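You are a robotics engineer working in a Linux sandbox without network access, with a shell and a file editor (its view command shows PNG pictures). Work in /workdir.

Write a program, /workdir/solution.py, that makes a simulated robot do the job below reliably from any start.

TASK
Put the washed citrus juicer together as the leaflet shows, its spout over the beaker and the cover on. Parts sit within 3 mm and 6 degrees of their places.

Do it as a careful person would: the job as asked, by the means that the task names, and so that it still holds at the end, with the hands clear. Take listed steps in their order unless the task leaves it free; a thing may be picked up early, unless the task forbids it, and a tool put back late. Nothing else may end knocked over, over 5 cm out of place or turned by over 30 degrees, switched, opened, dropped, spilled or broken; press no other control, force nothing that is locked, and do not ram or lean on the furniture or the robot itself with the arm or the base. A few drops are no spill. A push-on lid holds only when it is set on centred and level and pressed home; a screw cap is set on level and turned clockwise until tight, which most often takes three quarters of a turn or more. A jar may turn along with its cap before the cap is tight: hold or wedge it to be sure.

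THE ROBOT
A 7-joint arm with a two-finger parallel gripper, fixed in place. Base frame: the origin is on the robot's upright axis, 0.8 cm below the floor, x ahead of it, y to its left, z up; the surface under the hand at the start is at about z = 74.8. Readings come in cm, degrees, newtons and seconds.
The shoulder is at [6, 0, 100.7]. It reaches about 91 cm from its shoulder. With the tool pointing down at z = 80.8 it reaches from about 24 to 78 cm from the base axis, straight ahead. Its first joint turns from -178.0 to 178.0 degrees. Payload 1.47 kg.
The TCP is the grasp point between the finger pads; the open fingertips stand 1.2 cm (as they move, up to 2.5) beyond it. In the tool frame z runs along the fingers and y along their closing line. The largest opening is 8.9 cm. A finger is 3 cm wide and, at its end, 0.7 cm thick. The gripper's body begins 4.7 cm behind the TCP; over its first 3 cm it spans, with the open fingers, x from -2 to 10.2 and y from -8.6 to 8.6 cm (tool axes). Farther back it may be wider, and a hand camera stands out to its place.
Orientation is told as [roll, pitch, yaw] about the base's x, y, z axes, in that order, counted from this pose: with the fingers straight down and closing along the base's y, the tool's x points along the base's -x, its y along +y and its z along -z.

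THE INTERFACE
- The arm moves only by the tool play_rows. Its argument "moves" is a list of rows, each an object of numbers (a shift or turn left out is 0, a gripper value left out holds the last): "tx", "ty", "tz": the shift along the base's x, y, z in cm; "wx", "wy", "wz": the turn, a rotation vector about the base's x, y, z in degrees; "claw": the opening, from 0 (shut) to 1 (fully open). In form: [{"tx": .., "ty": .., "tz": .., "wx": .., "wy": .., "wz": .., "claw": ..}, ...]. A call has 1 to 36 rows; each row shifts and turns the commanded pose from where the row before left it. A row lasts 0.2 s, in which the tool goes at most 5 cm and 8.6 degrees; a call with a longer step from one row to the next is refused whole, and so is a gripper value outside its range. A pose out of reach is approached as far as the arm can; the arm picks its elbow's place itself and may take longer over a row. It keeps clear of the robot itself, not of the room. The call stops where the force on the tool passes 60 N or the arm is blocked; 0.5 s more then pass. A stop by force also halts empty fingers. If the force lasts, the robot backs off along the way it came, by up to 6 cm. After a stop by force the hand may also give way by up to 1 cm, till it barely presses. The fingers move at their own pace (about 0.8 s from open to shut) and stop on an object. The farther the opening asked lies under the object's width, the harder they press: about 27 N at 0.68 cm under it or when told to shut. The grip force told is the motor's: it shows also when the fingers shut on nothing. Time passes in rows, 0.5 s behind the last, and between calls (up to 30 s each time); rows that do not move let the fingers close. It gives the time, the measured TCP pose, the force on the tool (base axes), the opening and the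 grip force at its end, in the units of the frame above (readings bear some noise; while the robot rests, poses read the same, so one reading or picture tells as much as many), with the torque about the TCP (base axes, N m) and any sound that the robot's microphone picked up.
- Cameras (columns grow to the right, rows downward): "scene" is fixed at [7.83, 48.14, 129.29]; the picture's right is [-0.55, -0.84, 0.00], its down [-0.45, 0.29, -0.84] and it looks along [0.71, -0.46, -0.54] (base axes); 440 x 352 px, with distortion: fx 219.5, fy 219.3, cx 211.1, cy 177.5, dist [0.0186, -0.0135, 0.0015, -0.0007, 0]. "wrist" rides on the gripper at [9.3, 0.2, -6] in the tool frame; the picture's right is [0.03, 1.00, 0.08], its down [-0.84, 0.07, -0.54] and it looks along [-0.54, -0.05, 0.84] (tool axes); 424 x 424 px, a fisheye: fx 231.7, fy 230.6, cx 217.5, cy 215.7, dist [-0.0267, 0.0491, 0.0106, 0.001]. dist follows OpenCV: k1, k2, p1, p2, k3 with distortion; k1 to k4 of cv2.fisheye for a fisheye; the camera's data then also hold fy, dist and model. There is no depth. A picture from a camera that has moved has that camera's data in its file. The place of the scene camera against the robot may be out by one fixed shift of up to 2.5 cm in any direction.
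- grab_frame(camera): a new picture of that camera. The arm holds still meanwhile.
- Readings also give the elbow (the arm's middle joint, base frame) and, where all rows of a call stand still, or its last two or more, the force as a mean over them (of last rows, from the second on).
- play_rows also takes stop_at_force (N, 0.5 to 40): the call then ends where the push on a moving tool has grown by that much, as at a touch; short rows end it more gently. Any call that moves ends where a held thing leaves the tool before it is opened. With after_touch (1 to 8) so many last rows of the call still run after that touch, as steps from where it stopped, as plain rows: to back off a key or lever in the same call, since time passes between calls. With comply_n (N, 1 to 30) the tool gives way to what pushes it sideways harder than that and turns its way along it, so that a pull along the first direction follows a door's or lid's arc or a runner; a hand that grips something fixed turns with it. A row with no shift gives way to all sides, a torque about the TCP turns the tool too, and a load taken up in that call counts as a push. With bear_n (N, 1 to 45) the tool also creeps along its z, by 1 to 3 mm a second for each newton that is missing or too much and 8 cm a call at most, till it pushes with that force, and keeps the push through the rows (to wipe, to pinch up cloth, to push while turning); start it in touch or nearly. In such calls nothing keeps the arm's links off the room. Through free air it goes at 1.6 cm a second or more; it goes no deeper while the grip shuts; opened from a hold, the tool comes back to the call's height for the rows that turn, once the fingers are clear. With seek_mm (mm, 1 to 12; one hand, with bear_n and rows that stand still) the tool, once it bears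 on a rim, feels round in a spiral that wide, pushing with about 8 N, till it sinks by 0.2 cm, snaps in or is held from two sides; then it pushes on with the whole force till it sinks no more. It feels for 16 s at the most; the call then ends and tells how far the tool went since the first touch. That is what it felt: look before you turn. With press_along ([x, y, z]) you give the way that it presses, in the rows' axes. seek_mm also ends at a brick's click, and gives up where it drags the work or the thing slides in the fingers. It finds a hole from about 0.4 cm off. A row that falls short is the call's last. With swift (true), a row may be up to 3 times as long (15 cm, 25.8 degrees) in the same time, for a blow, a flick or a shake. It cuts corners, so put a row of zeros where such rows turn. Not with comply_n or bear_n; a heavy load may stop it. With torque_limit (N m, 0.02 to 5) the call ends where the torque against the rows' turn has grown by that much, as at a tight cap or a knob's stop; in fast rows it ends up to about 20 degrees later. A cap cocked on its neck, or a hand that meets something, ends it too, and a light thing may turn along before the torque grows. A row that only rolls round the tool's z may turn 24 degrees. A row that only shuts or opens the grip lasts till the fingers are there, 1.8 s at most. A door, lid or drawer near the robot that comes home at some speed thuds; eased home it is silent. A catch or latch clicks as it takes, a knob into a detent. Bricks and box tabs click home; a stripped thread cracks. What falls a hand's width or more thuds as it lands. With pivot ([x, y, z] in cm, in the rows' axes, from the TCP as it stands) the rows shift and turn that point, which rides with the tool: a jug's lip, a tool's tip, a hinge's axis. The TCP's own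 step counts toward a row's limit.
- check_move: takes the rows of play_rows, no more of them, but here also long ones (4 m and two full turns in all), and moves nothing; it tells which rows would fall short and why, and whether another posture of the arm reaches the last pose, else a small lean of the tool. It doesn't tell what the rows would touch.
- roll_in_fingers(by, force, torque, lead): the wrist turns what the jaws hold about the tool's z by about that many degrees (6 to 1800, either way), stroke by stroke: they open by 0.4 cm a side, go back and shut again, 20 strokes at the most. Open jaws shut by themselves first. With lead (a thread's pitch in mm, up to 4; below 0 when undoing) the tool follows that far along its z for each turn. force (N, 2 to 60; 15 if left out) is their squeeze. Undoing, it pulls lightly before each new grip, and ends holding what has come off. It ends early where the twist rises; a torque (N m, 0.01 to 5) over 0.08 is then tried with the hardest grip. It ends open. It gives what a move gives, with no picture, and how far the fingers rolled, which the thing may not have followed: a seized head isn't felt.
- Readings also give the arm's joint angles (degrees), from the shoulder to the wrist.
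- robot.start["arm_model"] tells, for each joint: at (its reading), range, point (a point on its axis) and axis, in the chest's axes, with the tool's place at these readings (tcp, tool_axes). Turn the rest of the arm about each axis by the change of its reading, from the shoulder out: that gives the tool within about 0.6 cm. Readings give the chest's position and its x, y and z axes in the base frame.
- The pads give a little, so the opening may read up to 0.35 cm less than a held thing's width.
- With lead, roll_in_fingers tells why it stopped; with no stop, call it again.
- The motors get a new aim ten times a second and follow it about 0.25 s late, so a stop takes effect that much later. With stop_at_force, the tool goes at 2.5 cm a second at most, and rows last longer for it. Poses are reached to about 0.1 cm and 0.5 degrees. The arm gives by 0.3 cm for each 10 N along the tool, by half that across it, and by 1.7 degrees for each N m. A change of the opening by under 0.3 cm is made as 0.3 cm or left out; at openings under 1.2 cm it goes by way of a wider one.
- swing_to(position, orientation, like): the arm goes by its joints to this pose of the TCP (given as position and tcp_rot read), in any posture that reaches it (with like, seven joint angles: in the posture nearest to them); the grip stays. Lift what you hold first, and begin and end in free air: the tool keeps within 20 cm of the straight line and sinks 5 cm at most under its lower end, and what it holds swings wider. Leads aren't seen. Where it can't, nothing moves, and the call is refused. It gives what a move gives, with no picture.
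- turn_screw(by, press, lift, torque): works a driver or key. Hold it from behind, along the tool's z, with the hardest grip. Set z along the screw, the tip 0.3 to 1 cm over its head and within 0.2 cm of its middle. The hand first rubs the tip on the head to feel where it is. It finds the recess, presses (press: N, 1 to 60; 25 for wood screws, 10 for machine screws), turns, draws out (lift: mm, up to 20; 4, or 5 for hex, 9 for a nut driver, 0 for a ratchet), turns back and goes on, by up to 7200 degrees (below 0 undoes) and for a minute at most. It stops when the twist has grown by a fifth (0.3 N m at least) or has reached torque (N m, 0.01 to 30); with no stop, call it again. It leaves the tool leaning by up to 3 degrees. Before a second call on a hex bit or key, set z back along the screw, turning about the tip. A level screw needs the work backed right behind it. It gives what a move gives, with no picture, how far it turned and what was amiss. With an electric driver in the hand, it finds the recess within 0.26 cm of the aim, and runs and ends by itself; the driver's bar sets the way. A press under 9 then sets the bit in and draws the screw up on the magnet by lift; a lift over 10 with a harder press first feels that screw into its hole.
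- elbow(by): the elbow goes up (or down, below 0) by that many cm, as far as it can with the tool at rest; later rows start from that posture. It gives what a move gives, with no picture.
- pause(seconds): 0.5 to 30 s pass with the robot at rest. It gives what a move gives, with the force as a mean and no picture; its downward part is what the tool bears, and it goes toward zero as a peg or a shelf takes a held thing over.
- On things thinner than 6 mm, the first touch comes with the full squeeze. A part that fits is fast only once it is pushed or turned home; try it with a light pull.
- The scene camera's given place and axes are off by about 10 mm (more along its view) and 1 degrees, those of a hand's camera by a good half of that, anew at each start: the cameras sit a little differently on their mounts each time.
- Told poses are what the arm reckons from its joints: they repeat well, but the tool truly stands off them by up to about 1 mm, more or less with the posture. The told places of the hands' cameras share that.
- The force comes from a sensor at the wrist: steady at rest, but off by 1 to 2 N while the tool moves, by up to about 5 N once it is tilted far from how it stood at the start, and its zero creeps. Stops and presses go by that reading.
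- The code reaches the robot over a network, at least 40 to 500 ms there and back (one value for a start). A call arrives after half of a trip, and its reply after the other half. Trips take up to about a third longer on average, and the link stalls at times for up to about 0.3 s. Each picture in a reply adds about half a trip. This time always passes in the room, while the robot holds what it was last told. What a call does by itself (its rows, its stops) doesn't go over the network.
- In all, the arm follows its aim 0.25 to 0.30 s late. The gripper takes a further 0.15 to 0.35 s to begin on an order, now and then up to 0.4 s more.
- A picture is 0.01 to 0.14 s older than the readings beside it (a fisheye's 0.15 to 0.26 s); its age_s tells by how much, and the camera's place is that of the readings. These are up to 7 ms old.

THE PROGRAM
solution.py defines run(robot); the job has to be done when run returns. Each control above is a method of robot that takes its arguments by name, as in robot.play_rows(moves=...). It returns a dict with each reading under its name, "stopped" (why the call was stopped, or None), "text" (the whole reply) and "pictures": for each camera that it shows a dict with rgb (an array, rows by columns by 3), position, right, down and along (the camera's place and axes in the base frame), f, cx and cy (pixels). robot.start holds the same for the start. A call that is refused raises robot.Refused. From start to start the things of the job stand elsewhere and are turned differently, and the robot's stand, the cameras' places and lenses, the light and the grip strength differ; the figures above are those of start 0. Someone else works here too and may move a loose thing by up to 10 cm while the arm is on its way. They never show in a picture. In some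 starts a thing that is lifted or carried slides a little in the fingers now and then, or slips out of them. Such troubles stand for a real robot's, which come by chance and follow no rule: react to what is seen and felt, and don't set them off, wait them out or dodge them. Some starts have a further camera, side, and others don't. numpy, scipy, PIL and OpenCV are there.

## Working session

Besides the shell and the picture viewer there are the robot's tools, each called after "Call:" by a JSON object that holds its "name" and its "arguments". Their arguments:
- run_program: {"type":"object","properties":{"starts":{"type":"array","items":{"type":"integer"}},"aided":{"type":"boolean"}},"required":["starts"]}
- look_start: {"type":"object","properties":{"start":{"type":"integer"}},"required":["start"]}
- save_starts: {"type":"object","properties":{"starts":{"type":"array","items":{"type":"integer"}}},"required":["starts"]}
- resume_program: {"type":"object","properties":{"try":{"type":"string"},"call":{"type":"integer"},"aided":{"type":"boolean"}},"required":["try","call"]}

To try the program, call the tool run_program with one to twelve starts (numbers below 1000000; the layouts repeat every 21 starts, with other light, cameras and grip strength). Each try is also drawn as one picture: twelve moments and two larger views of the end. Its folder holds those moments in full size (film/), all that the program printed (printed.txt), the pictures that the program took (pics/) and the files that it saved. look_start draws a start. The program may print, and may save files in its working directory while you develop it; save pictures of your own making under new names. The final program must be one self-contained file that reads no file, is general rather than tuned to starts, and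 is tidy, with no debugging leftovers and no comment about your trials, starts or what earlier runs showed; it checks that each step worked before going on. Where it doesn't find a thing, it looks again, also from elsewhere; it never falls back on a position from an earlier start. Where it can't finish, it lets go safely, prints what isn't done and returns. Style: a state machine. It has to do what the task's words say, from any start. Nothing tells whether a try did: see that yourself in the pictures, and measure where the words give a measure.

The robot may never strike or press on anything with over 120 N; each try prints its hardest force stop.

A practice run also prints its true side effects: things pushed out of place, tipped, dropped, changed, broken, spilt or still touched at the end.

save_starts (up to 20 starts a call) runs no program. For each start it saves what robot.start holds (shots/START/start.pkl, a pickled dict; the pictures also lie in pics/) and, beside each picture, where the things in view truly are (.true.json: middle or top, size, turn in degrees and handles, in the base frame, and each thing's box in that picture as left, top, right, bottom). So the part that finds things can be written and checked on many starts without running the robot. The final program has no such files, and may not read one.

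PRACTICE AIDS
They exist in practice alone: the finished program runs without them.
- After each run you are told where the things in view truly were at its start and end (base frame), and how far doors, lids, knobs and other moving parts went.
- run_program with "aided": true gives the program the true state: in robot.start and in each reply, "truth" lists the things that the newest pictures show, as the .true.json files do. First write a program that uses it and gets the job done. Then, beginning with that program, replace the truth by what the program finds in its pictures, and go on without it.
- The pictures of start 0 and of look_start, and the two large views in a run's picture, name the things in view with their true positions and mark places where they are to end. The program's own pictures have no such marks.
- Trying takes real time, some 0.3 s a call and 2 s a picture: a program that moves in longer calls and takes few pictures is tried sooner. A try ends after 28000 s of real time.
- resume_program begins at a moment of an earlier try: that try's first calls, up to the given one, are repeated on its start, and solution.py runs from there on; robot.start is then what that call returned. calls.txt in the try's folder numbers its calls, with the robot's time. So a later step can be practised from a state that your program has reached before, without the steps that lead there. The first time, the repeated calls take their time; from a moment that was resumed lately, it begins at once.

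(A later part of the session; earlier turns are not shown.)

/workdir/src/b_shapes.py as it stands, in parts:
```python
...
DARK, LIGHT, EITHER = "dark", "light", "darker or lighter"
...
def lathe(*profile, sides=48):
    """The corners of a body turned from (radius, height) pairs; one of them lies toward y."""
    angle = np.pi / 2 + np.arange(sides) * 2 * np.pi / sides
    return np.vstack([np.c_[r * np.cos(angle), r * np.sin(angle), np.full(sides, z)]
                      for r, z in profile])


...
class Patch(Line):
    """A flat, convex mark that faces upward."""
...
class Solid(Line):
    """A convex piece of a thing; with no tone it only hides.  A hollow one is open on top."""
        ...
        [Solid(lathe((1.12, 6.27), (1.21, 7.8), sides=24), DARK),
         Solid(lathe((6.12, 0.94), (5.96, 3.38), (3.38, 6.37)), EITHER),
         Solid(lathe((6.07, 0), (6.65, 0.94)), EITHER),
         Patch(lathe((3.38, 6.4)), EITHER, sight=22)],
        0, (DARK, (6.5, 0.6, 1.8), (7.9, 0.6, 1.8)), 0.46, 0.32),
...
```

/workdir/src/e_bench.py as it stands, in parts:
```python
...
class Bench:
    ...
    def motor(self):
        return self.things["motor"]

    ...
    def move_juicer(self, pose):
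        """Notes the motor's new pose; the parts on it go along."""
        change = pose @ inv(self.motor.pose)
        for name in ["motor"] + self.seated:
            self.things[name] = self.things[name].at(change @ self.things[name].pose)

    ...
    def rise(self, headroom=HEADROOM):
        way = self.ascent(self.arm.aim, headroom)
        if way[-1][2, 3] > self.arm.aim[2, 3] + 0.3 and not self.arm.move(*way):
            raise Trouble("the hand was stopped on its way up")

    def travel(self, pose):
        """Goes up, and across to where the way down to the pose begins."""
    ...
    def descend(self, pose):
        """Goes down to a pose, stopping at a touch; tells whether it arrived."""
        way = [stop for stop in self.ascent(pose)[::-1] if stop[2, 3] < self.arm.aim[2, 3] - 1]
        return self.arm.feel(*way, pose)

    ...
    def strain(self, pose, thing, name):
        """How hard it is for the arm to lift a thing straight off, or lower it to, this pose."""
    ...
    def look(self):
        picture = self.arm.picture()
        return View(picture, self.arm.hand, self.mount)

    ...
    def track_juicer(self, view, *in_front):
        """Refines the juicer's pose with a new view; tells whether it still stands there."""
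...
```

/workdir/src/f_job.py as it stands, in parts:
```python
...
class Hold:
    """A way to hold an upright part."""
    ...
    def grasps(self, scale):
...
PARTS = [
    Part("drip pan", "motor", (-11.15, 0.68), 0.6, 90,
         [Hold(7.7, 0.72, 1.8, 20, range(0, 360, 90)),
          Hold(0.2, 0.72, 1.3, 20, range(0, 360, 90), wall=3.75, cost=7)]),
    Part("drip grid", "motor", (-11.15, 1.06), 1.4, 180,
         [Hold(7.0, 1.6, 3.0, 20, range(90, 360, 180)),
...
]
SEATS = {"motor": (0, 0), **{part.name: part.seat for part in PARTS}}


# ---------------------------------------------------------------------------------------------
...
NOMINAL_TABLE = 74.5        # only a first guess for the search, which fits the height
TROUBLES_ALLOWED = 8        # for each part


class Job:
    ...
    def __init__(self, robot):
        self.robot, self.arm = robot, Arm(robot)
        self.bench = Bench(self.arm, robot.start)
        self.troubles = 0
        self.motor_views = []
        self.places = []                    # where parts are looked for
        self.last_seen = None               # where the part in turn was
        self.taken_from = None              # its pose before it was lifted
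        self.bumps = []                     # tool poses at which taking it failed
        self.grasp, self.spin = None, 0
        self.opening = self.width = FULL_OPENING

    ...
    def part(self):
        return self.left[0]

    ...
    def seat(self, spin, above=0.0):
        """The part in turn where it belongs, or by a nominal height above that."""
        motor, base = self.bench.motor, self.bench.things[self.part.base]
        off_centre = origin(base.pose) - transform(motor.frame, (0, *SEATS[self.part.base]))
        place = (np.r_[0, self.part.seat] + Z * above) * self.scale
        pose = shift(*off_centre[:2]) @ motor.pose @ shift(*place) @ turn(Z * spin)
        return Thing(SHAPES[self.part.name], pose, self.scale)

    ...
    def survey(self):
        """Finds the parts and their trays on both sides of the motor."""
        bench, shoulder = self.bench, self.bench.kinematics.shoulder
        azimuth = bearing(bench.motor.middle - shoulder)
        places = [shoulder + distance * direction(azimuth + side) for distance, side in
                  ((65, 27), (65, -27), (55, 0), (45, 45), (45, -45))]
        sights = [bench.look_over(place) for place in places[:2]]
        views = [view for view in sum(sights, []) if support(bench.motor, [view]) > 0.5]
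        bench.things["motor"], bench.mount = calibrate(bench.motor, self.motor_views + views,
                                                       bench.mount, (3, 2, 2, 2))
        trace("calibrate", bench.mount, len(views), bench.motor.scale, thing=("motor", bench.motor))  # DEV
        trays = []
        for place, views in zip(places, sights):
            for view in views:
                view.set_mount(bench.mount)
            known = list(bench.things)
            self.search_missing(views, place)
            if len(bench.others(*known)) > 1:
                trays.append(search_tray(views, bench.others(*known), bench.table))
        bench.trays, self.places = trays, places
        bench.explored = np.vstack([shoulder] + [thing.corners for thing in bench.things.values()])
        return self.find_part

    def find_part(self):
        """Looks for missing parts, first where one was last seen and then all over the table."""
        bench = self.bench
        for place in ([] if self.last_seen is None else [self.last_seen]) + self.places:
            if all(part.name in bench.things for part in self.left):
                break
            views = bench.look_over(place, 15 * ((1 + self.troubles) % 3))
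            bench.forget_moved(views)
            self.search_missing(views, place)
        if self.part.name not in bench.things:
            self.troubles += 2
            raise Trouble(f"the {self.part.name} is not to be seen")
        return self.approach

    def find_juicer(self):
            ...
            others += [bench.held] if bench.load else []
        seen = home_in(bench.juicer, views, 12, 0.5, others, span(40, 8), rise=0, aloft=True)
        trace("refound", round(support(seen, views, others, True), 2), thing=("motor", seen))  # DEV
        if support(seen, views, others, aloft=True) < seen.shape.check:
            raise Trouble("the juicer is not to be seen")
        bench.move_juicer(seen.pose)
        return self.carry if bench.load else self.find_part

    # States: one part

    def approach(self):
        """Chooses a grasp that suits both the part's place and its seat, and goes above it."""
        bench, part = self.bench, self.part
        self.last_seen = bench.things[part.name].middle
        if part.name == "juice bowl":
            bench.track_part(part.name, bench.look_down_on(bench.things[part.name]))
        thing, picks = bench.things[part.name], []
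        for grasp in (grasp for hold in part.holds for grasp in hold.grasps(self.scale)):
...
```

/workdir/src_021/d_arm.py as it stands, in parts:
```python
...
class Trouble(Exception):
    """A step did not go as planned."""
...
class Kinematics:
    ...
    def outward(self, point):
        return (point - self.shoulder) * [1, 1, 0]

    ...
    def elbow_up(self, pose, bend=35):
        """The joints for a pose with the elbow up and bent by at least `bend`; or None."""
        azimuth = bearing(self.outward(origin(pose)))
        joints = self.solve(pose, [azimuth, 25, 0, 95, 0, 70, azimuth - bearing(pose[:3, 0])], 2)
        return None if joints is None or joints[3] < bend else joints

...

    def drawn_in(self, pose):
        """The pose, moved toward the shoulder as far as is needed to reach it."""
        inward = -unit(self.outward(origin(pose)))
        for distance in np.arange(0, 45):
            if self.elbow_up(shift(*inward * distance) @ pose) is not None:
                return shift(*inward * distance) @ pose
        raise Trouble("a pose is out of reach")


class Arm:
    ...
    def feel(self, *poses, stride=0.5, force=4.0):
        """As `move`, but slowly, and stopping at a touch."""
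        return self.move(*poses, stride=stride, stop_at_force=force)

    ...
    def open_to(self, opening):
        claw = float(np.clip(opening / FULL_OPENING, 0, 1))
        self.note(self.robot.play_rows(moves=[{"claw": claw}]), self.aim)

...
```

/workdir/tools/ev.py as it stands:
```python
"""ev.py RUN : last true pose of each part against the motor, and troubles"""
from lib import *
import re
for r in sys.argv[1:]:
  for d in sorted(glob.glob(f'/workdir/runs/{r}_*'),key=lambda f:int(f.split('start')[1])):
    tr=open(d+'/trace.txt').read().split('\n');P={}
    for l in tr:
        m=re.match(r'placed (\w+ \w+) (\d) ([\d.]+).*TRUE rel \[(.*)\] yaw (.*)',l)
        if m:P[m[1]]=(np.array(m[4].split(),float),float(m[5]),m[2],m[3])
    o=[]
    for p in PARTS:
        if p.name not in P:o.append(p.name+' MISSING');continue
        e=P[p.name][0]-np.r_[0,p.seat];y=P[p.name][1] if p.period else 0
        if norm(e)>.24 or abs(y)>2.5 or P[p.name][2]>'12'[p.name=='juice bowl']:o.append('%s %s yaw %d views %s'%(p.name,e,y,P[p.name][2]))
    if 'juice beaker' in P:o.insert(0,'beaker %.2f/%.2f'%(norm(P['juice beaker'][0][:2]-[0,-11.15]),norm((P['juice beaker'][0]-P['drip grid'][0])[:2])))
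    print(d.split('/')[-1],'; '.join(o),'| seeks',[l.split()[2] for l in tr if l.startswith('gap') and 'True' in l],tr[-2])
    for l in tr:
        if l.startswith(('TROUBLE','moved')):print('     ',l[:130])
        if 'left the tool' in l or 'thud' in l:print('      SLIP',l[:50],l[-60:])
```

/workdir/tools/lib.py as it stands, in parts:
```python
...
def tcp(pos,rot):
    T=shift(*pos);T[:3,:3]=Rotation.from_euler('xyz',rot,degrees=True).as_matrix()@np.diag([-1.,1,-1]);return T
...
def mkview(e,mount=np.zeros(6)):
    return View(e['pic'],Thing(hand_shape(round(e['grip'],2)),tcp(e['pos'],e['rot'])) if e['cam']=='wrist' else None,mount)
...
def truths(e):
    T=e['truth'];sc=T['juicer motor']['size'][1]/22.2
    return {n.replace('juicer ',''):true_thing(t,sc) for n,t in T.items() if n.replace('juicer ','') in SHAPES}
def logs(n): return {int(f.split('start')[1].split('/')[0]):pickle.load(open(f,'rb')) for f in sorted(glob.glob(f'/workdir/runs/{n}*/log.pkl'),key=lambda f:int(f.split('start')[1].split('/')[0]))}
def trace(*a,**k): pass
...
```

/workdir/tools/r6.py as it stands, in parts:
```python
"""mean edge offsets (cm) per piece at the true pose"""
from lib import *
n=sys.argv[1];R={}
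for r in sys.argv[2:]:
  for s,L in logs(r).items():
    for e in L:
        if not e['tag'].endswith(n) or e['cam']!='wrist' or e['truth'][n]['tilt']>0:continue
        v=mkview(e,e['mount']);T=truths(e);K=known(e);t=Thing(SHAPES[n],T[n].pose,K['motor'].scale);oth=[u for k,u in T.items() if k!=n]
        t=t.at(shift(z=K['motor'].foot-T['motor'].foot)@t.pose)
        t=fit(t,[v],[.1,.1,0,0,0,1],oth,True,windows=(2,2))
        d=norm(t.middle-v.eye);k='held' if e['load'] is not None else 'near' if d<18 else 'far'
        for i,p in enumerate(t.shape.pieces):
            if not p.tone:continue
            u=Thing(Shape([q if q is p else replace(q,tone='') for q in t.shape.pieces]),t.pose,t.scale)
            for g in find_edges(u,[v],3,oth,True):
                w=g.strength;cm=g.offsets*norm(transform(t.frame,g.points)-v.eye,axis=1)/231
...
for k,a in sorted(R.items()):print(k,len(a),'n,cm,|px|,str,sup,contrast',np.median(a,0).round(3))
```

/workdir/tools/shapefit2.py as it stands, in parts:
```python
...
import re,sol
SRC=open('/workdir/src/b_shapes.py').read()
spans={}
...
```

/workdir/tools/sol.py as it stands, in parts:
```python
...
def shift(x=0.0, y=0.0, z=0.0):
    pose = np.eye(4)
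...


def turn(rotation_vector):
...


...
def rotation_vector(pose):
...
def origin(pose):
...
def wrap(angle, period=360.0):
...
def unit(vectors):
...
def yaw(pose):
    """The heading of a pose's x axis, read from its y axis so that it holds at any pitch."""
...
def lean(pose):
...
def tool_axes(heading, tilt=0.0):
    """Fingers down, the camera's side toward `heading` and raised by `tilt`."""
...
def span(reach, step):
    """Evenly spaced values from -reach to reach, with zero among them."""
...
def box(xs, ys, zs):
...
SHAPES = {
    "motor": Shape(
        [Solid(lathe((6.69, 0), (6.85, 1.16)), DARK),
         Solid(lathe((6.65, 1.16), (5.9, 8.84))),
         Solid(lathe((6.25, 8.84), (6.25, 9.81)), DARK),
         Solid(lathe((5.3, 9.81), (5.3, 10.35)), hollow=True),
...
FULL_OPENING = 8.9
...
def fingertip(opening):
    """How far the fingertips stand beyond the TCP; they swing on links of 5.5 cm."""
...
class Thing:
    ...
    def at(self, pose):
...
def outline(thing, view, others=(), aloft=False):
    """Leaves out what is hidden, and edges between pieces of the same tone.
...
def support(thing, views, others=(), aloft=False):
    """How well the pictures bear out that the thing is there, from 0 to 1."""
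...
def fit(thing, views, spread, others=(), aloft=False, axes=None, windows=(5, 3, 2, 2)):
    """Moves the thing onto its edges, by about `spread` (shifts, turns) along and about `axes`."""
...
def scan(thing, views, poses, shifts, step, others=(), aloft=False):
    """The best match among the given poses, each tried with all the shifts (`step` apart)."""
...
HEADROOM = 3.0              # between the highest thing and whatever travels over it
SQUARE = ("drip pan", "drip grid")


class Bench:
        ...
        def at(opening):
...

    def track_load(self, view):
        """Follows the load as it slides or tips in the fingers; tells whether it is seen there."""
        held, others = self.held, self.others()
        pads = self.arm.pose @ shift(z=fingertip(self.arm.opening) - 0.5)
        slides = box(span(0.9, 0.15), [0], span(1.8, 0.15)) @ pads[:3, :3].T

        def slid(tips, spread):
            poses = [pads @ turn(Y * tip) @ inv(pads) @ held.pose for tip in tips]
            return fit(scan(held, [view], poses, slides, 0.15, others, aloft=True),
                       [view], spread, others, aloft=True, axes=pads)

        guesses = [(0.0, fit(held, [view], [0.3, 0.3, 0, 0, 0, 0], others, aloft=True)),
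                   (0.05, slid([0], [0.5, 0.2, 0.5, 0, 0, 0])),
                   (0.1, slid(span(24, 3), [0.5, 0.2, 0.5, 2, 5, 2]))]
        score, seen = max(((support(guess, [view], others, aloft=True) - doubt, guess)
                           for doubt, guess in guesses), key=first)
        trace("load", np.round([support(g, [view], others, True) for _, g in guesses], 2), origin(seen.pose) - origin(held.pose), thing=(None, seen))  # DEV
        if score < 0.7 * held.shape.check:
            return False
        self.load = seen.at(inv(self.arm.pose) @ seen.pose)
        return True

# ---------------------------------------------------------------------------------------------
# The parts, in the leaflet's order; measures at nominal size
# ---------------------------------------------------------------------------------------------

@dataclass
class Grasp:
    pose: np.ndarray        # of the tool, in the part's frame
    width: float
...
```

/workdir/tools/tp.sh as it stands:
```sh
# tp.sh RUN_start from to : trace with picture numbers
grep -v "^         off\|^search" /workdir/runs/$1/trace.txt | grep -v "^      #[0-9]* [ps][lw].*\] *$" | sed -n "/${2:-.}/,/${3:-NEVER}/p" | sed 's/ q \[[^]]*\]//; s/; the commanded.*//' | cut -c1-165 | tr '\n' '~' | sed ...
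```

View /workdir/v/a.png

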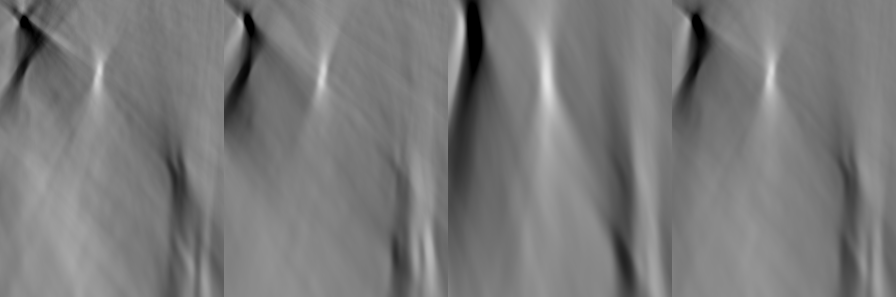

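```bash
cd /workdir && export OMP_NUM_THREADS=1; python - <<'E'
import re
p='src/b_shapes.py';s=open(p).read()
s=s.replace("""         Solid(lathe((6.12, 0.94), (5.96, 3.38), (3.38, 6.37)), EITHER),
         Solid(lathe((6.07, 0), (6.65, 0.94)), EITHER),
         Patch(lathe((3.38, 6.4)), EITHER, sight=22)],""","""         Solid(lathe((6.12, 0.94), (5.96, 3.25), (3.47, 6.25)), EITHER),
         Solid(lathe((6.07, 0), (6.65, 0.9)), EITHER),
         Patch(lathe((3.47, 6.26)), LIGHT, sight=26)],""")
open(p,'w').write(s)
E
python tools/r6.py "dust cover" 024 028; cat tools/slips.py; python tools/slips.py 024 028 | cut -c1-200 | head -50
```

```text
(0, 'far') 26 n,cm,|px|,str,sup,contrast [25.   -0.01  0.15  1.    1.    0.35]
(0, 'held') 57 n,cm,|px|,str,sup,contrast [35.   -0.    0.38  1.    0.98  0.45]
(0, 'near') 34 n,cm,|px|,str,sup,contrast [50.5  -0.    0.29  1.    0.99  0.42]
(1, 'far') 26 n,cm,|px|,str,sup,contrast [100.5    0.     1.24   0.82   0.49   0.06]
(1, 'held') 57 n,cm,|px|,str,sup,contrast [152.    -0.01   1.4    0.89   0.5    0.06]
(1, 'near') 34 n,cm,|px|,str,sup,contrast [148.5    0.03   1.41   0.81   0.4    0.06]
(2, 'far') 26 n,cm,|px|,str,sup,contrast [75.   -0.02  0.53  0.78  0.67  0.05]
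(2, 'held') 57 n,cm,|px|,str,sup,contrast [87.   -0.01  0.86  0.81  0.62  0.06]
(2, 'near') 34 n,cm,|px|,str,sup,contrast [84.   -0.    0.28  0.8   0.76  0.07]
(3, 'far') 16 n,cm,|px|,str,sup,contrast [93.5  -0.01  0.51  0.69  0.64  0.05]
(3, 'held') 57 n,cm,|px|,str,sup,contrast [93.    0.    0.62  0.75  0.64  0.06]
(3, 'near') 34 n,cm,|px|,str,sup,contrast [85.   -0.    0.59  0.66  0.59  0.05]
from lib import *
for r in sys.argv[1:]:
  for f in sorted(glob.glob(f'/workdir/runs/{r}*/log.pkl')):
    L=pickle.load(open(f,'rb'));last=None
    for i,e in enumerate(L):
        if e.get('load') is None:last=None;continue
        n=e['tag'].split(' ',2)[2];t=e['truth'][n];c=transform(inv(tcp(e['pos'],e['rot'])),t['centre'])
        if last is not None and (norm(c-last[0])>.3 or abs(t['tilt']-last[1])>2):print(f.split('/')[3],i,e['tag'],c-last[0],'tilt',t['tilt'],'w',last[2],e['grip'])
        last=c,t['tilt'],e['grip']
024_start1 30 97 fit_in drip grid [-0.01 -0.    0.67] tilt 0 w 6.94 6.94
024_start2 26 85 find_juicer drip pan [0.06 0.11 0.03] tilt 10 w 8.09 8.09
024_start2 27 88 find_juicer drip pan [-0.02 -0.15  0.03] tilt 0 w 8.09 8.09
024_start2 28 91 find_juicer drip pan [-0.1   0.15 -0.05] tilt 10 w 8.09 8.09
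024_start2 30 96 carry drip pan [ 0.02 -0.06  0.07] tilt 0 w 8.09 8.09
024_start2 41 137 find_juicer drip pan [0.05 0.03 0.02] tilt 10 w 8.09 8.09
024_start2 42 140 find_juicer drip pan [-0.04 -0.05 -0.01] tilt 0 w 8.09 8.09
024_start2 43 143 find_juicer drip pan [-0.04  0.06  0.02] tilt 10 w 8.09 8.09
024_start2 45 148 carry drip pan [ 0.06 -0.05  0.03] tilt 0 w 8.09 8.09
028_start12 16 47 fit_in drip pan [ 0.01 -0.01  0.42] tilt 2 w 7.85 7.85
028_start14 24 77 carry drip grid [-0.02 -0.13  0.54] tilt 0 w 7.33 7.33
028_start14 58 209 carry pulp strainer [-0.06  0.01  0.66] tilt 1 w 0.47 0.44
028_start15 23 73 carry drip grid [-0.04 -0.15  0.34] tilt 0 w 6.97 6.97
028_start15 82 296 carry dust cover [ 0.2  -0.02 -0.1 ] tilt 3 w 2.39 2.36
```

```bash
cd /workdir && export OMP_NUM_THREADS=1; python - <<'E'
p='src/e_bench.py';s=open(p).read()
i=s.index('    def track_load(self, view):')
s=s[:i]+'''    def track_load(self, view):
        """Follows the load as it slides, twists or tips in the fingers; False if it is not there."""
        held, others = self.held, self.others()
        if outline(held, view, others).share < 0.2:
            return True
        pads = self.arm.pose @ shift(z=fingertip(self.arm.opening) - 0.5)

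        def slid(turns, across, spread):
            poses = [pads @ turn(vector) @ inv(pads) @ held.pose for vector in turns]
            slides = box(span(across, 0.15), [0], span(1.8, 0.15)) @ pads[:3, :3].T
            return fit(scan(held, [view], poses, slides, 0.15, others, aloft=True),
                       [view], spread, others, aloft=True, axes=pads)

        def merit(guess):
            change = inv(pads) @ guess.pose @ inv(held.pose) @ pads
            doubt = abs(np.r_[origin(change), rotation_vector(change)]) @ SLIP_DOUBT
            return support(guess, [view], others, aloft=True) - doubt

        guesses = [fit(held, [view], [0.3, 0.3, 0, 0, 0, 0], others, aloft=True, windows=(3, 2, 2)),
                   slid(box([0], [0], span(9, 3)), 0, [0.2, 0.2, 0.5, 0, 0, 3]),
                   slid(box([0], span(24, 3), [0]), 0.9, [0.5, 0.2, 0.5, 2, 5, 2])]
        score, seen = max(((merit(guess) - 0.03 * rank, guess) for rank, guess in enumerate(guesses)),
                          key=first)
        trace("load", np.round([merit(g) for g in guesses], 2), origin(seen.pose) - origin(held.pose), thing=(None, seen))  # DEV
        if score < 0.7 * held.shape.check:
            return False
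        self.load = seen.at(inv(self.arm.pose) @ seen.pose)
        return True
'''
s=s.replace('''SQUARE = ("drip pan", "drip grid")
''','''SQUARE = ("drip pan", "drip grid")
SLIP_DOUBT = (0.15, 0.15, 0.04, 0.01, 0.008, 0.004)     # per cm and degree, in the tool's axes
''')
open(p,'w').write(s)
E
cat > tools/tl.py <<'E'
"""offline track_load"""
from lib import *
import sol
from types import SimpleNamespace as NS
G=[None]
sol.trace=lambda *a,**k:G.__setitem__(0,a[1])
ST={}
for r in sys.argv[1:]:
  for s,L in logs(r).items():
    b=Bench.__new__(Bench);b.load=None;b.trays=[]
    for i,e in enumerate(L):
        if e.get('load') is None:b.load=None;continue
        if 'find_j' in e['tag']:continue
        n=e['tag'].split(' ',2)[2];sc=e['things']['motor'][1]
        b.things={k:Thing(SHAPES[k],*a) for k,a in e['things'].items()}
        b.arm=NS(pose=tcp(e['pos'],e['rot']),opening=e['grip'])
        if b.load is None:b.load=Thing(SHAPES[n],e['load'],sc)
        v=mkview(e,e['mount']);G[0]=None;sh=outline(b.held,v,b.others()).share;t0=time.process_time();ok=b.track_load(v);dt=time.process_time()-t0
        T=truths(e);d=origin(b.held.pose)-origin(T[n].pose)-Z*(b.things['motor'].foot-T['motor'].foot);per={'drive shaft':60}.get(n,SHAPES[n].period)
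        y=wrap(yaw(b.held.pose)-yaw(T[n].pose),per) if per else 0;tl=e['truth'][n]['tilt']
        ST.setdefault(n,[]).append([norm(d[:2]),abs(d[2]),abs(y),abs(lean(b.held.pose)-tl),sh,dt])
        if not ok or G[0] is None or (norm(d)>.27 and tl<2) or abs(y)>3 or abs(lean(b.held.pose)-tl)>2.5:print(r,s,i,e['tag'],ok,G[0],'share %.2f'%sh,d,'yaw %.1f lean %.0f/%d'%(y,lean(b.held.pose),tl))
for n,a in ST.items():print(n,len(a),'median',np.median(a,0),'max',np.max(a,0),'minshare %.2f'%np.min(a,0)[4])
E
time python tools/tl.py 024 028
```

```text
024 6 69 252 fit_in pulp strainer True [0.44 0.39 0.7 ] share 0.45 [-0.05 -0.1   0.06] yaw 0.0 lean 3/0
024 6 70 256 fit_in pulp strainer True [0.74 0.74 0.75] share 0.59 [-0.09  0.02  0.04] yaw 0.0 lean 3/0
028 10 61 220 fit_in pulp strainer True [0.53 0.6  0.6 ] share 0.76 [-0.18 -0.19 -0.15] yaw 0.0 lean 0/1
028 11 60 216 fit_in pulp strainer True [0.57 0.63 0.69] share 0.60 [ 0.04 -0.06  0.13] yaw 0.0 lean 3/0
028 12 25 80 fit_in drip grid True None share 0.00 [-0.01  0.03 -0.06] yaw -0.4 lean 0/0
028 12 26 82 recover drip grid True None share 0.00 [-0.01  0.03 -0.06] yaw -0.4 lean 0/0
028 13 46 167 carry drive shaft True [0.72 0.71 0.67] share 0.52 [-0.02 -0.15  0.02] yaw -5.8 lean 0/1
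028 13 47 170 carry drive shaft True [0.75 0.72 0.61] share 0.52 [ 0.03 -0.08 -0.04] yaw -5.7 lean 0/0
028 13 48 173 fit_in drive shaft True [0.76 0.76 0.7 ] share 0.52 [ 0.05 -0.08  0.02] yaw -5.7 lean 0/0
028 13 49 177 fit_in drive shaft True [0.79 0.76 0.59] share 0.52 [ 0.01 -0.06 -0.04] yaw -4.7 lean 0/0
028 15 85 307 fit_in dust cover True [0.49 0.5  0.49] share 0.79 [-0.3   0.13 -0.26] yaw 0.0 lean 1/0
drip pan 104 median [0.07 0.07 0.31 0.2  0.86 0.18] max [0.18 0.69 1.47 2.38 0.88 0.22] minshare 0.67
drip grid 72 median [0.08 0.03 0.29 0.1  1.   0.3 ] max [0.23 0.14 0.69 0.8  1.   0.41] minshare 0.00
juice beaker 60 median [0.09 0.05 0.   0.1  0.94 0.22] max [0.18 0.2  0.   0.72 0.96 0.27] minshare 0.71
drive shaft 60 median [0.08 0.04 0.6  0.14 0.51 0.11] max [0.19 0.13 5.8  1.   0.55 0.12] minshare 0.48
juice bowl 64 median [0.07 0.06 0.73 0.2  0.62 0.31] max [0.2  0.16 2.94 0.97 0.79 0.43] minshare 0.40
pulp strainer 61 median [0.06 0.07 0.   0.14 0.74 0.17] max [0.27 0.2  0.   3.17 0.87 0.22] minshare 0.45
small reamer 60 median [0.08 0.07 0.23 0.1  0.85 0.2 ] max [0.22 0.23 1.79 0.31 0.91 0.23] minshare 0.81
large reamer 64 median [0.07 0.05 0.31 0.14 0.92 0.31] max [0.17 0.15 1.49 0.94 0.98 0.35] minshare 0.85
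dust cover 61 median [0.08 0.06 0.   0.13 0.79 0.36] max [0.38 0.26 0.   2.06 0.8  0.41] minshare 0.75
real	2m27.881s
user	2m26.002s
sys	0m1.816s
```

```bash
cd /workdir && export OMP_NUM_THREADS=1; cp -r src src_028; python - <<'E'
p='src/e_bench.py';s=open(p).read()
s=s.replace("others, aloft=True, windows=(3, 2, 2)),\n                   slid(box([0], [0]","others, aloft=True),\n                   slid(box([0], [0]")
open(p,'w').write(s)

p='src/d_arm.py';s=open(p).read()
s=s.replace('''    def drawn_in(self, pose):
        """The pose, moved toward the shoulder as far as is needed to reach it."""
        inward = -unit(self.outward(origin(pose)))
        for distance in np.arange(0, 45):
            if self.elbow_up(shift(*inward * distance) @ pose) is not None:
''','''    def drawn_in(self, pose, bend=35):
        """The pose, moved toward the shoulder as far as is needed to reach it."""
        inward = -unit(self.outward(origin(pose)))
        for distance in np.r_[0:2:0.25, 2:45]:
            if self.elbow_up(shift(*inward * distance) @ pose, bend) is not None:
''')
open(p,'w').write(s)

p='src/f_job.py';s=open(p).read()
s=s.replace('''SEATS = {"motor": (0, 0), **{part.name: part.seat for part in PARTS}}
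''','''SEATS = {"motor": (0, 0), **{part.name: part.seat for part in PARTS}}
MOTOR_STUB = Hold(0.8, 10.1, 11.0, 0, range(30, 360, 60))
''')
s=s.replace('''        bench.explored = np.vstack([shoulder] + [thing.corners for thing in bench.things.values()])
        return self.find_part
''','''        bench.explored = np.vstack([shoulder] + [thing.corners for thing in bench.things.values()])
        over_tongue = shift(*origin(self.seat(0, 10).pose)) @ tool_axes(0)
        self.overreach = origin(over_tongue) - origin(bench.kinematics.drawn_in(over_tongue, 44))
        return self.find_part
''')
s=s.replace('''            raise Trouble(f"the {self.part.name} is not to be seen")
        return self.approach
''','''            raise Trouble(f"the {self.part.name} is not to be seen")
        return self.draw_motor if self.overreach.any() else self.approach
''')
s=s.replace('''    # States: one part
''','''    def draw_motor(self):
        """Lifts the motor by its stub and sets it down a little nearer, to reach over its tongue."""
        arm, bench = self.arm, self.bench
        grasp = min(MOTOR_STUB.grasps(self.scale),
                    key=lambda grasp: bench.strain(bench.motor.pose @ grasp.pose, bench.motor, "motor"))
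        bench.travel(bench.motor.pose @ grasp.pose)
        if not bench.track_juicer(bench.look()):
            return self.find_juicer
        arm.open_to(grasp.width + 1.5)
        if not bench.descend(bench.motor.pose @ grasp.pose):
            raise Trouble("the hand met something at the motor")
        arm.open_to(0)
        if abs(arm.opening - grasp.width) > 0.35:
            raise Trouble("the fingers did not close on the motor's stub")
        start, draw = arm.aim, shift(*-unit(self.overreach) * LONGEST_DRAW)
        arm.feel(shift(z=0.7) @ start, shift(z=0.7) @ draw @ start, draw @ start, stride=0.3, force=30)
        bench.move_juicer(arm.aim @ inv(start) @ bench.motor.pose)
        self.overreach = np.zeros(3)
        arm.open_to(grasp.width + 1.5)
        bench.rise()
        arm.open_to(FULL_OPENING)
        return self.find_juicer

    # States: one part
''')
s=s.replace('''TROUBLES_ALLOWED = 8        # for each part
''','''TROUBLES_ALLOWED = 8        # for each part
LONGEST_DRAW = 7.0          # how far the motor may be moved from its place
''')
s=s.replace('''        self.grasp, self.spin = None, 0
''','''        self.overreach = np.zeros(3)        # by how much the motor's tongue is out of easy reach
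        self.grasp, self.spin = None, 0
''')
open(p,'w').write(s)
E
sh tools/mk.sh; sh tools/tp.sh 028_start9 "STATE approach small" "STATE approach large" | cut -c1-150 | head -60
```

```text
STATE approach small reamer
plan small reamer 12.0 tilt 20 width 3.8 5.2
[62] track small reamer 0.67 [ 0.07 -0.04  0.  ] | err [0.04 0.05 0.1 ] tool [-0.01 -0.03] yaw 23.0 tilt 0/0
STATE take small reamer
[63] track small reamer 0.73 [-0.04  0.    0.  ] | err [0.   0.05 0.1 ] tool [-0.01  0.  ] yaw 0.2 tilt 0/0
      #229 play_ t462 [58.47, -14.81, 80.73] [-0.2, 19.7, 86.9] F [0.0, -0.9, 0.9] T [0.18, 0.0, 0.01] w 5.2 0.1 stopped in row 5: TOUCH
TROUBLE take the hand met something at the small reamer
STATE recover small reamer
[64] STATE find_part small reamer
STATE approach small reamer
plan small reamer 26.0 tilt 20 width 3.8 5.8
[65] track small reamer 0.7 [ 0.03 -0.03  0.  ] | err [0.03 0.01 0.1 ] tool [ 0.02 -0.03] yaw -1.0 tilt 0/0
STATE take small reamer
[66] track small reamer 0.66 [-0.01  0.01  0.  ] | err [0.02 0.02 0.1 ] tool [ 0.02 -0.02] yaw -0.3 tilt 0/0
      #242 play_ t488 [58.44, -14.89, 80.59] [-0.1, 19.6, 85.1] F [-0.3, -1.4, -0.3] T [0.12, -0.04, 0.04] w 5.8 0.0 stopped in row 5: TOUCH
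TROUBLE take the hand met something at the small reamer
STATE recover small reamer
[67] STATE find_part small reamer
STATE approach small reamer
plan small reamer 40.9 tilt 20 width 3.8 5.8
[68] track small reamer 0.69 [0.04 0.01 0.  ] | err [0.06 0.03 0.1 ] tool [ 0.   -0.06] yaw -1.2 tilt 0/0
STATE take small reamer
[69] track small reamer 0.72 [-0.03 -0.    0.  ] | err [0.03 0.03 0.1 ] tool [ 0.01 -0.03] yaw -0.4 tilt 0/0
      #255 play_ t515 [58.49, -14.83, 80.77] [-0.1, 19.7, 84.7] F [-0.5, -1.3, 0.1] T [0.14, -0.07, 0.05] w 5.8 0.0 stopped in row 4: TOUCH
TROUBLE take the hand met something at the small reamer
STATE recover small reamer
[70] STATE find_part small reamer
STATE approach small reamer
plan small reamer 45.9 tilt 20 width 3.8 5.8
[71] track small reamer 0.64 [-0.09  0.04  0.  ] | err [-0.06  0.06  0.1 ] tool [ 0.05 -0.09] yaw 3.6 tilt 0/0
STATE take small reamer
[72] track small reamer 0.67 [0.06 0.   0.  ] | err [-0.    0.06  0.1 ] tool [ 0.08 -0.04] yaw 0.9 tilt 0/0
[73] track small reamer 0.65 [0.02 0.04 0.  ] | err [0.02 0.1  0.1 ] tool [ 0.12 -0.05] yaw 0.2 tilt 0/0
width small reamer 0.01
STATE carry small reamer
[74] load [0.66 0.67 0.64] [0.01 0.04 0.  ] | err [-0.    0.    0.01] tool [ 0.01 -0.  ] yaw 0.9 tilt 0/0
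[75] load [0.75 0.75 0.76] [-0.01 -0.03  0.  ] | err [ 0.04 -0.    0.07] tool [0.06 0.02] yaw 1.2 tilt 0/0
juicer 0.65 [-0.07  0.04  0.  ] | err [-0.13  0.03  0.03] tool [-0.08 -0.08] yaw -0.9 tilt 0/0
STATE fit_in small reamer
[76] load [0.74 0.74 0.71] [ 0.02 -0.01  0.  ] | err [ 0.04 -0.02  0.02] tool [0.04 0.03] yaw 1.3 tilt 0/0
juicer 0.64 [-0.05  0.08  0.  ] | err [-0.14  0.09  0.03] tool [-0.06 -0.14] yaw -1.3 tilt 0/0
      #282 play_ t572 [58.26, 0.32, 92.66] [0.2, 20.1, -151.0] F [0.6, -0.8, 0.6] T [0.08, 0.05, 0.04] w 3.76 20.0 stopped in row 18: TOUCH
[77] load [0.76 0.76 0.7 ] [-0.05  0.03  0.  ] | err [-0.01  0.    0.1 ] tool [ 0.02 -0.01] yaw 1.3 tilt 0/0
gap small reamer 0.05 [0. 0. 0.] False | err [-0.01  0.    0.1 ] tool [ 0.02 -0.01] yaw 1.3 tilt 0/0 | TRUE rel [ 0.08  0.08 14.71] yaw -2.0
STATE let_go small reamer
STATE inspect small reamer
[78] juicer 0.66 [-0.02  0.05  0.  ] | err [-0.13  0.1   0.03] tool [-0.06 -0.15] yaw -1.2 tilt 0/0
placed small reamer 1 0.66 [0.11 0.03] -1.6 9 | err [-0.05 -0.04  0.06] tool [-0.04  0.01] yaw -0.7 tilt 0/0 | TRUE rel [ 0.08  0.08 14.71] yaw -2.0
STATE find_part large reamer
STATE approach large reamer
```

Call:
{"name": "run_program", "arguments": {"starts": [8], "aided": true}}

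```text
start 8: the program ran to its end; ended at 639 s after 325 calls; force stops 0; side effects: none; picture: runs/029_start8/film.png
truly, at the start (base frame, cm): juicer motor middle [56.4, 46.4, 80.3], turned 126.0 degrees; drip pan middle [37.3, 52.8, 75.7], turned 22.0 degrees; drip grid middle [30.8, 60.4, 76.2], turned 31.0 degrees; juice beaker middle [46.4, 55.5, 77.9], turned -67.0 degrees; drive shaft middle [61.0, 16.7, 78.4], turned -56.0 degrees; juice bowl middle [40.3, 68.9, 77.4], turned -94.0 degrees; pulp strainer middle [75.6, 9.5, 75.8], turned 135.0 degrees; small reamer middle [66.5, 20.7, 76.6], turned 7.0 degrees; large reamer middle [69.2, 26.3, 77.4], turned -51.0 degrees; dust cover middle [82.0, 22.9, 79.0], turned -131.0 degrees; parts tray middle [38.9, 62.8, 75.1], turned -46.0 degrees
truly, at the end (base frame, cm): juicer motor middle [52.5, 43.0, 80.3], turned 128.0 degrees; drip pan middle [58.2, 47.4, 76.1], turned 37.0 degrees; drip grid middle [58.1, 47.3, 77.0], turned 127.0 degrees; juice beaker middle [58.1, 47.4, 79.8], turned -90.0 degrees; juice bowl middle [50.3, 41.6, 87.4], turned 127.0 degrees; pulp strainer middle [48.7, 40.4, 87.3], turned 116.0 degrees; large reamer middle [48.8, 40.3, 92.5], turned 127.0 degrees; dust cover middle [48.8, 40.3, 93.4], turned -94.0 degrees; parts tray middle [38.9, 62.8, 75.1], turned -46.0 degrees
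The juicer is put together.
```

```bash
cd /workdir && export OMP_NUM_THREADS=1; sed -n '/STATE draw_motor/,/STATE approach drip grid/p' runs/029_start8/trace.txt | grep -v "^         off" | cut -c1-190 | head -60; python tools/ev.py 029; grep "^plan" runs/029_start8/trace.txt
```

```text
STATE draw_motor drip pan
      #28 swing t55 [52.72, 43.76, 91.85] [-0.1, 0.2, -144.1] F [0.3, -0.2, 0.0] T [0.04, 0.03, -0.01] w 8.88 0.0 q [42, 36, 2, 74, -1, 69, 8]  
      #30 pic 11
juicer 0.9 [0.02 0.02 0.  ] | err [0.02 0.02 0.13] tool [ 0.03 -0.  ] yaw -0.2 tilt 0/0
      #31 play_ t60 [52.73, 43.75, 91.73] [-0.1, 0.2, -144.1] F [0.2, 0.0, -0.1] T [0.0, 0.02, 0.0] w 2.28 0.0 q [42, 36, 2, 74, -1, 69, 8]  
      #32 play_ t63 [52.7, 43.75, 87.54] [-0.1, 0.1, -144.1] F [0.2, -0.2, -0.2] T [0.03, 0.04, 0.0] w 2.28 0.1 q [42, 38, 2, 78, -1, 64, 8]  
      #33 play_ t65 [52.7, 43.76, 87.58] [-0.1, 0.2, -144.1] F [0.1, 0.3, 0.4] T [-0.03, 0.07, 0.02] w 0.8 27.7 q [42, 38, 2, 78, -1, 64, 8]  
      #34 play_ t72 [47.7, 39.32, 88.06] [-0.2, 1.0, -143.8] F [5.0, 6.3, 2.1] T [0.07, -0.06, 0.11] w 0.8 27.9 q [41, 24, 3, 100, -1, 55, 8]  
      #35 play_ t74 [47.68, 39.3, 88.1] [-0.2, 1.3, -143.7] F [0.2, 0.1, 0.1] T [-0.01, 0.03, 0.0] w 2.36 0.0 q [41, 24, 3, 101, -1, 54, 8]  
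      #36 play_ t75 [47.47, 38.92, 91.77] [-0.1, 0.2, -144.2] F [-0.2, 0.0, 0.0] T [0.0, -0.03, 0.0] w 2.36 0.1 q [41, 21, 3, 98, -1, 61, 8]  
      #37 play_ t78 [47.47, 38.92, 91.75] [-0.1, 0.2, -144.2] F [-0.1, 0.1, 0.0] T [-0.02, -0.01, -0.01] w 8.84 0.0 q [41, 21, 3, 98, -1, 61, 8]  
STATE find_juicer drip pan
      #38 swing t81 [43.9, 41.51, 101.01] [0.0, -0.1, -26.6] F [-0.1, -0.3, 0.1] T [0.06, -0.01, 0.0] w 8.84 0.0 q [44, 17, 4, 88, -1, 75, -105]  
      #40 pic 12
      #41 swing t86 [49.29, 39.93, 105.25] [-0.1, 10.0, -136.9] F [-0.2, 0.1, 0.2] T [-0.01, -0.02, -0.01] w 8.84 0.1 q [44, 14, -2, 89, 1, 68, -1]  
      #43 pic 13
      #44 swing t91 [48.79, 34.84, 100.98] [-0.2, -0.1, 113.1] F [-0.1, 0.0, 0.3] T [0.0, 0.0, 0.0] w 8.84 0.0 q [41, 15, -3, 92, 1, 74, 106]  
      #46 pic 14
refound 0.94 | err [-0.04  0.02  0.13] tool [-0.03  0.03] yaw -0.4 tilt 0/0
STATE find_part drip pan
STATE approach drip pan
plan drip pan 15.5 tilt 10 width 0.2 1.6
      #47 swing t97 [38.51, 49.07, 92.02] [0.0, 10.1, -157.9] F [-0.1, -0.1, 0.3] T [0.02, 0.0, 0.0] w 8.84 0.0 q [56, 19, 3, 102, -9, 51, 42]  
      #49 pic 15
track drip pan 0.77 [ 0.08 -0.02  0.  ] | err [0.19 0.02 0.1 ] tool [0.19 0.05] yaw 0.1 tilt 0/0
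      #50 play_ t101 [38.51, 49.07, 92.02] [0.0, 10.1, -157.9] F [0.0, -0.2, 0.2] T [0.03, 0.0, 0.0] w 1.6 0.0 q [56, 19, 3, 102, -9, 51, 42]  
STATE take drip pan
      #51 play_ t107 [38.64, 49.07, 80.27] [0.1, 10.1, -157.9] F [-0.4, 0.1, 0.1] T [-0.01, -0.04, -0.01] w 1.6 0.1 q [58, 30, 0, 108, -10, 35, 44]  
      #53 pic 16
track drip pan 0.65 [-0.13 -0.05  0.  ] | err [ 0.06 -0.03  0.1 ] tool [0.06 0.05] yaw 0.1 tilt 0/0
      #54 play_ t111 [38.56, 49.04, 78.22] [0.0, 10.1, -157.9] F [0.2, 0.0, 0.2] T [0.0, 0.04, -0.01] w 1.6 0.2 q [58, 32, 0, 108, -11, 32, 44]  
      #56 pic 17
track drip pan 0.64 [-0.04 -0.06  0.  ] | err [ 0.02 -0.09  0.1 ] tool [-0.    0.09] yaw 0.2 tilt 0/0
      #57 play_ t114 [38.55, 49.04, 78.23] [0.0, 10.1, -157.9] F [0.1, -0.1, 0.0] T [0.02, 0.02, 0.0] w 0.28 25.4 q [58, 32, 0, 108, -11, 32, 44]  
width drip pan 0.07
STATE carry drip pan
      #58 play_ t117 [38.53, 48.98, 92.56] [0.0, 10.1, -157.9] F [-0.1, 0.0, 0.0] T [-0.02, 0.0, -0.01] w 0.28 24.7 q [57, 19, 2, 102, -8, 51, 41]  
      #60 pic 18
load [0.68 0.75 0.76] [ 0.02 -0.03 -0.14] | err [ 0.05  0.   -0.05] tool [0.04 0.02] yaw -0.0 tilt 0/0
      #61 swing t121 [60.38, 44.07, 92.74] [-0.1, 10.0, -142.4] F [0.4, 0.5, -0.1] T [-0.07, 0.04, -0.01] w 0.28 24.6 q [39, 41, 0, 67, 0, 62, 2]  
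      #63 pic 19
load [0.75 0.77 0.74] [-0.05 -0.03  0.  ] | err [-0.05 -0.    0.03] tool [-0.03 -0.03] yaw -0.5 tilt 0/0
      #64 play_ t129 [60.34, 44.11, 80.52] [0.0, 10.2, -142.4] F [0.0, 0.0, 0.0] T [-0.02, 0.01, 0.0] w 0.28 24.9 q [39, 48, 1, 76, -1, 46, 2]  
STATE fit_in drip pan
      #66 pic 20
load [0.71 0.66 0.65] [0.03 0.02 0.  ] | err [ 0.   -0.01 -0.03] tool [-0.01  0.01] yaw -0.5 tilt 0/0
      #67 play_ t133 [60.34, 44.11, 79.83] [0.0, 10.2, -142.4] F [0.0, -0.1, 0.0] T [-0.01, 0.01, -0.01] w 0.28 24.8 q [39, 49, 1, 76, -1, 45, 2]  
      #68 play_ t136 [60.36, 44.11, 78.66] [-0.1, 10.1, -142.4] F [0.1, 0.2, 1.0] T [-0.04, 0.04, -0.01] w 0.28 25.1 q [39, 50, 1, 76, -1, 44, 2] stopped in row 11: TOUCH; the commanded pose
      #70 pic 21
load [0.7  0.68 0.57] [0.01 0.01 0.  ] | err [ 0.02 -0.02 -0.02] tool [-0.    0.03] yaw -0.5 tilt 0/0
gap drip pan -0.05 [0. 0. 0.] False | err [ 0.02 -0.02 -0.02] tool [-0.    0.03] yaw -0.5 tilt 0/0 | TRUE rel [ -0.04 -11.13   0.76] yaw 0.0
STATE let_go drip pan
      #71 play_ t140 [60.36, 44.1, 78.66] [0.0, 10.2, -142.4] F [0.1, 0.0, 0.3] T [-0.02, 0.03, 0.0] w 1.28 0.1 q [39, 50, 1, 76, -1, 44, 2]  
      #72 play_ t142 [60.32, 44.16, 92.07] [0.0, 10.2, -142.4] F [0.0, 0.0, 0.0] T [-0.01, 0.0, -0.01] w 1.28 0.0 q [38, 41, 1, 68, -1, 60, 2]  
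      #73 play_ t144 [60.32, 44.15, 92.04] [0.0, 10.1, -142.4] F [0.0, -0.3, -0.1] T [0.03, 0.01, -0.01] w 8.88 0.0 q [38, 41, 1, 68, -1, 60, 2]  
STATE inspect drip pan
      #75 pic 22
juicer 0.92 [ 0.01 -0.    0.  ] | err [-0.02  0.01  0.13] tool [ 0.01 -0.03] yaw -0.6 tilt 0/0
placed drip pan 1 0.79 [ 0.17 -0.  ] -0.2 84 | err [0.1  0.05 0.04] tool [0.12 0.02] yaw -0.6 tilt 0/0 | TRUE rel [ -0.04 -11.13   0.76] yaw 0.0
STATE find_part drip grid
029_start8 beaker 0.09/0.10; pulp strainer [ 0.22 -0.02  0.11] yaw 0 views 1 | seeks [] calls 325 pics 89 cpu 60.788828255
plan drip pan 15.5 tilt 10 width 0.2 1.6
plan drip grid 9.1 tilt 10 width 7.3 8.9
plan juice beaker 4.1 tilt 10 width 5.5 7.5
plan drive shaft 3.0 tilt 0 width 1.0 3.0
plan juice bowl 5.8 tilt 20 width 0.3 2.3
plan pulp strainer 6.3 tilt 0 width 0.3 2.3
plan small reamer 5.9 tilt 0 width 3.7 5.7
plan large reamer 6.0 tilt 0 width 5.7 7.7
plan dust cover 5.6 tilt 30 width 2.4 4.4
```

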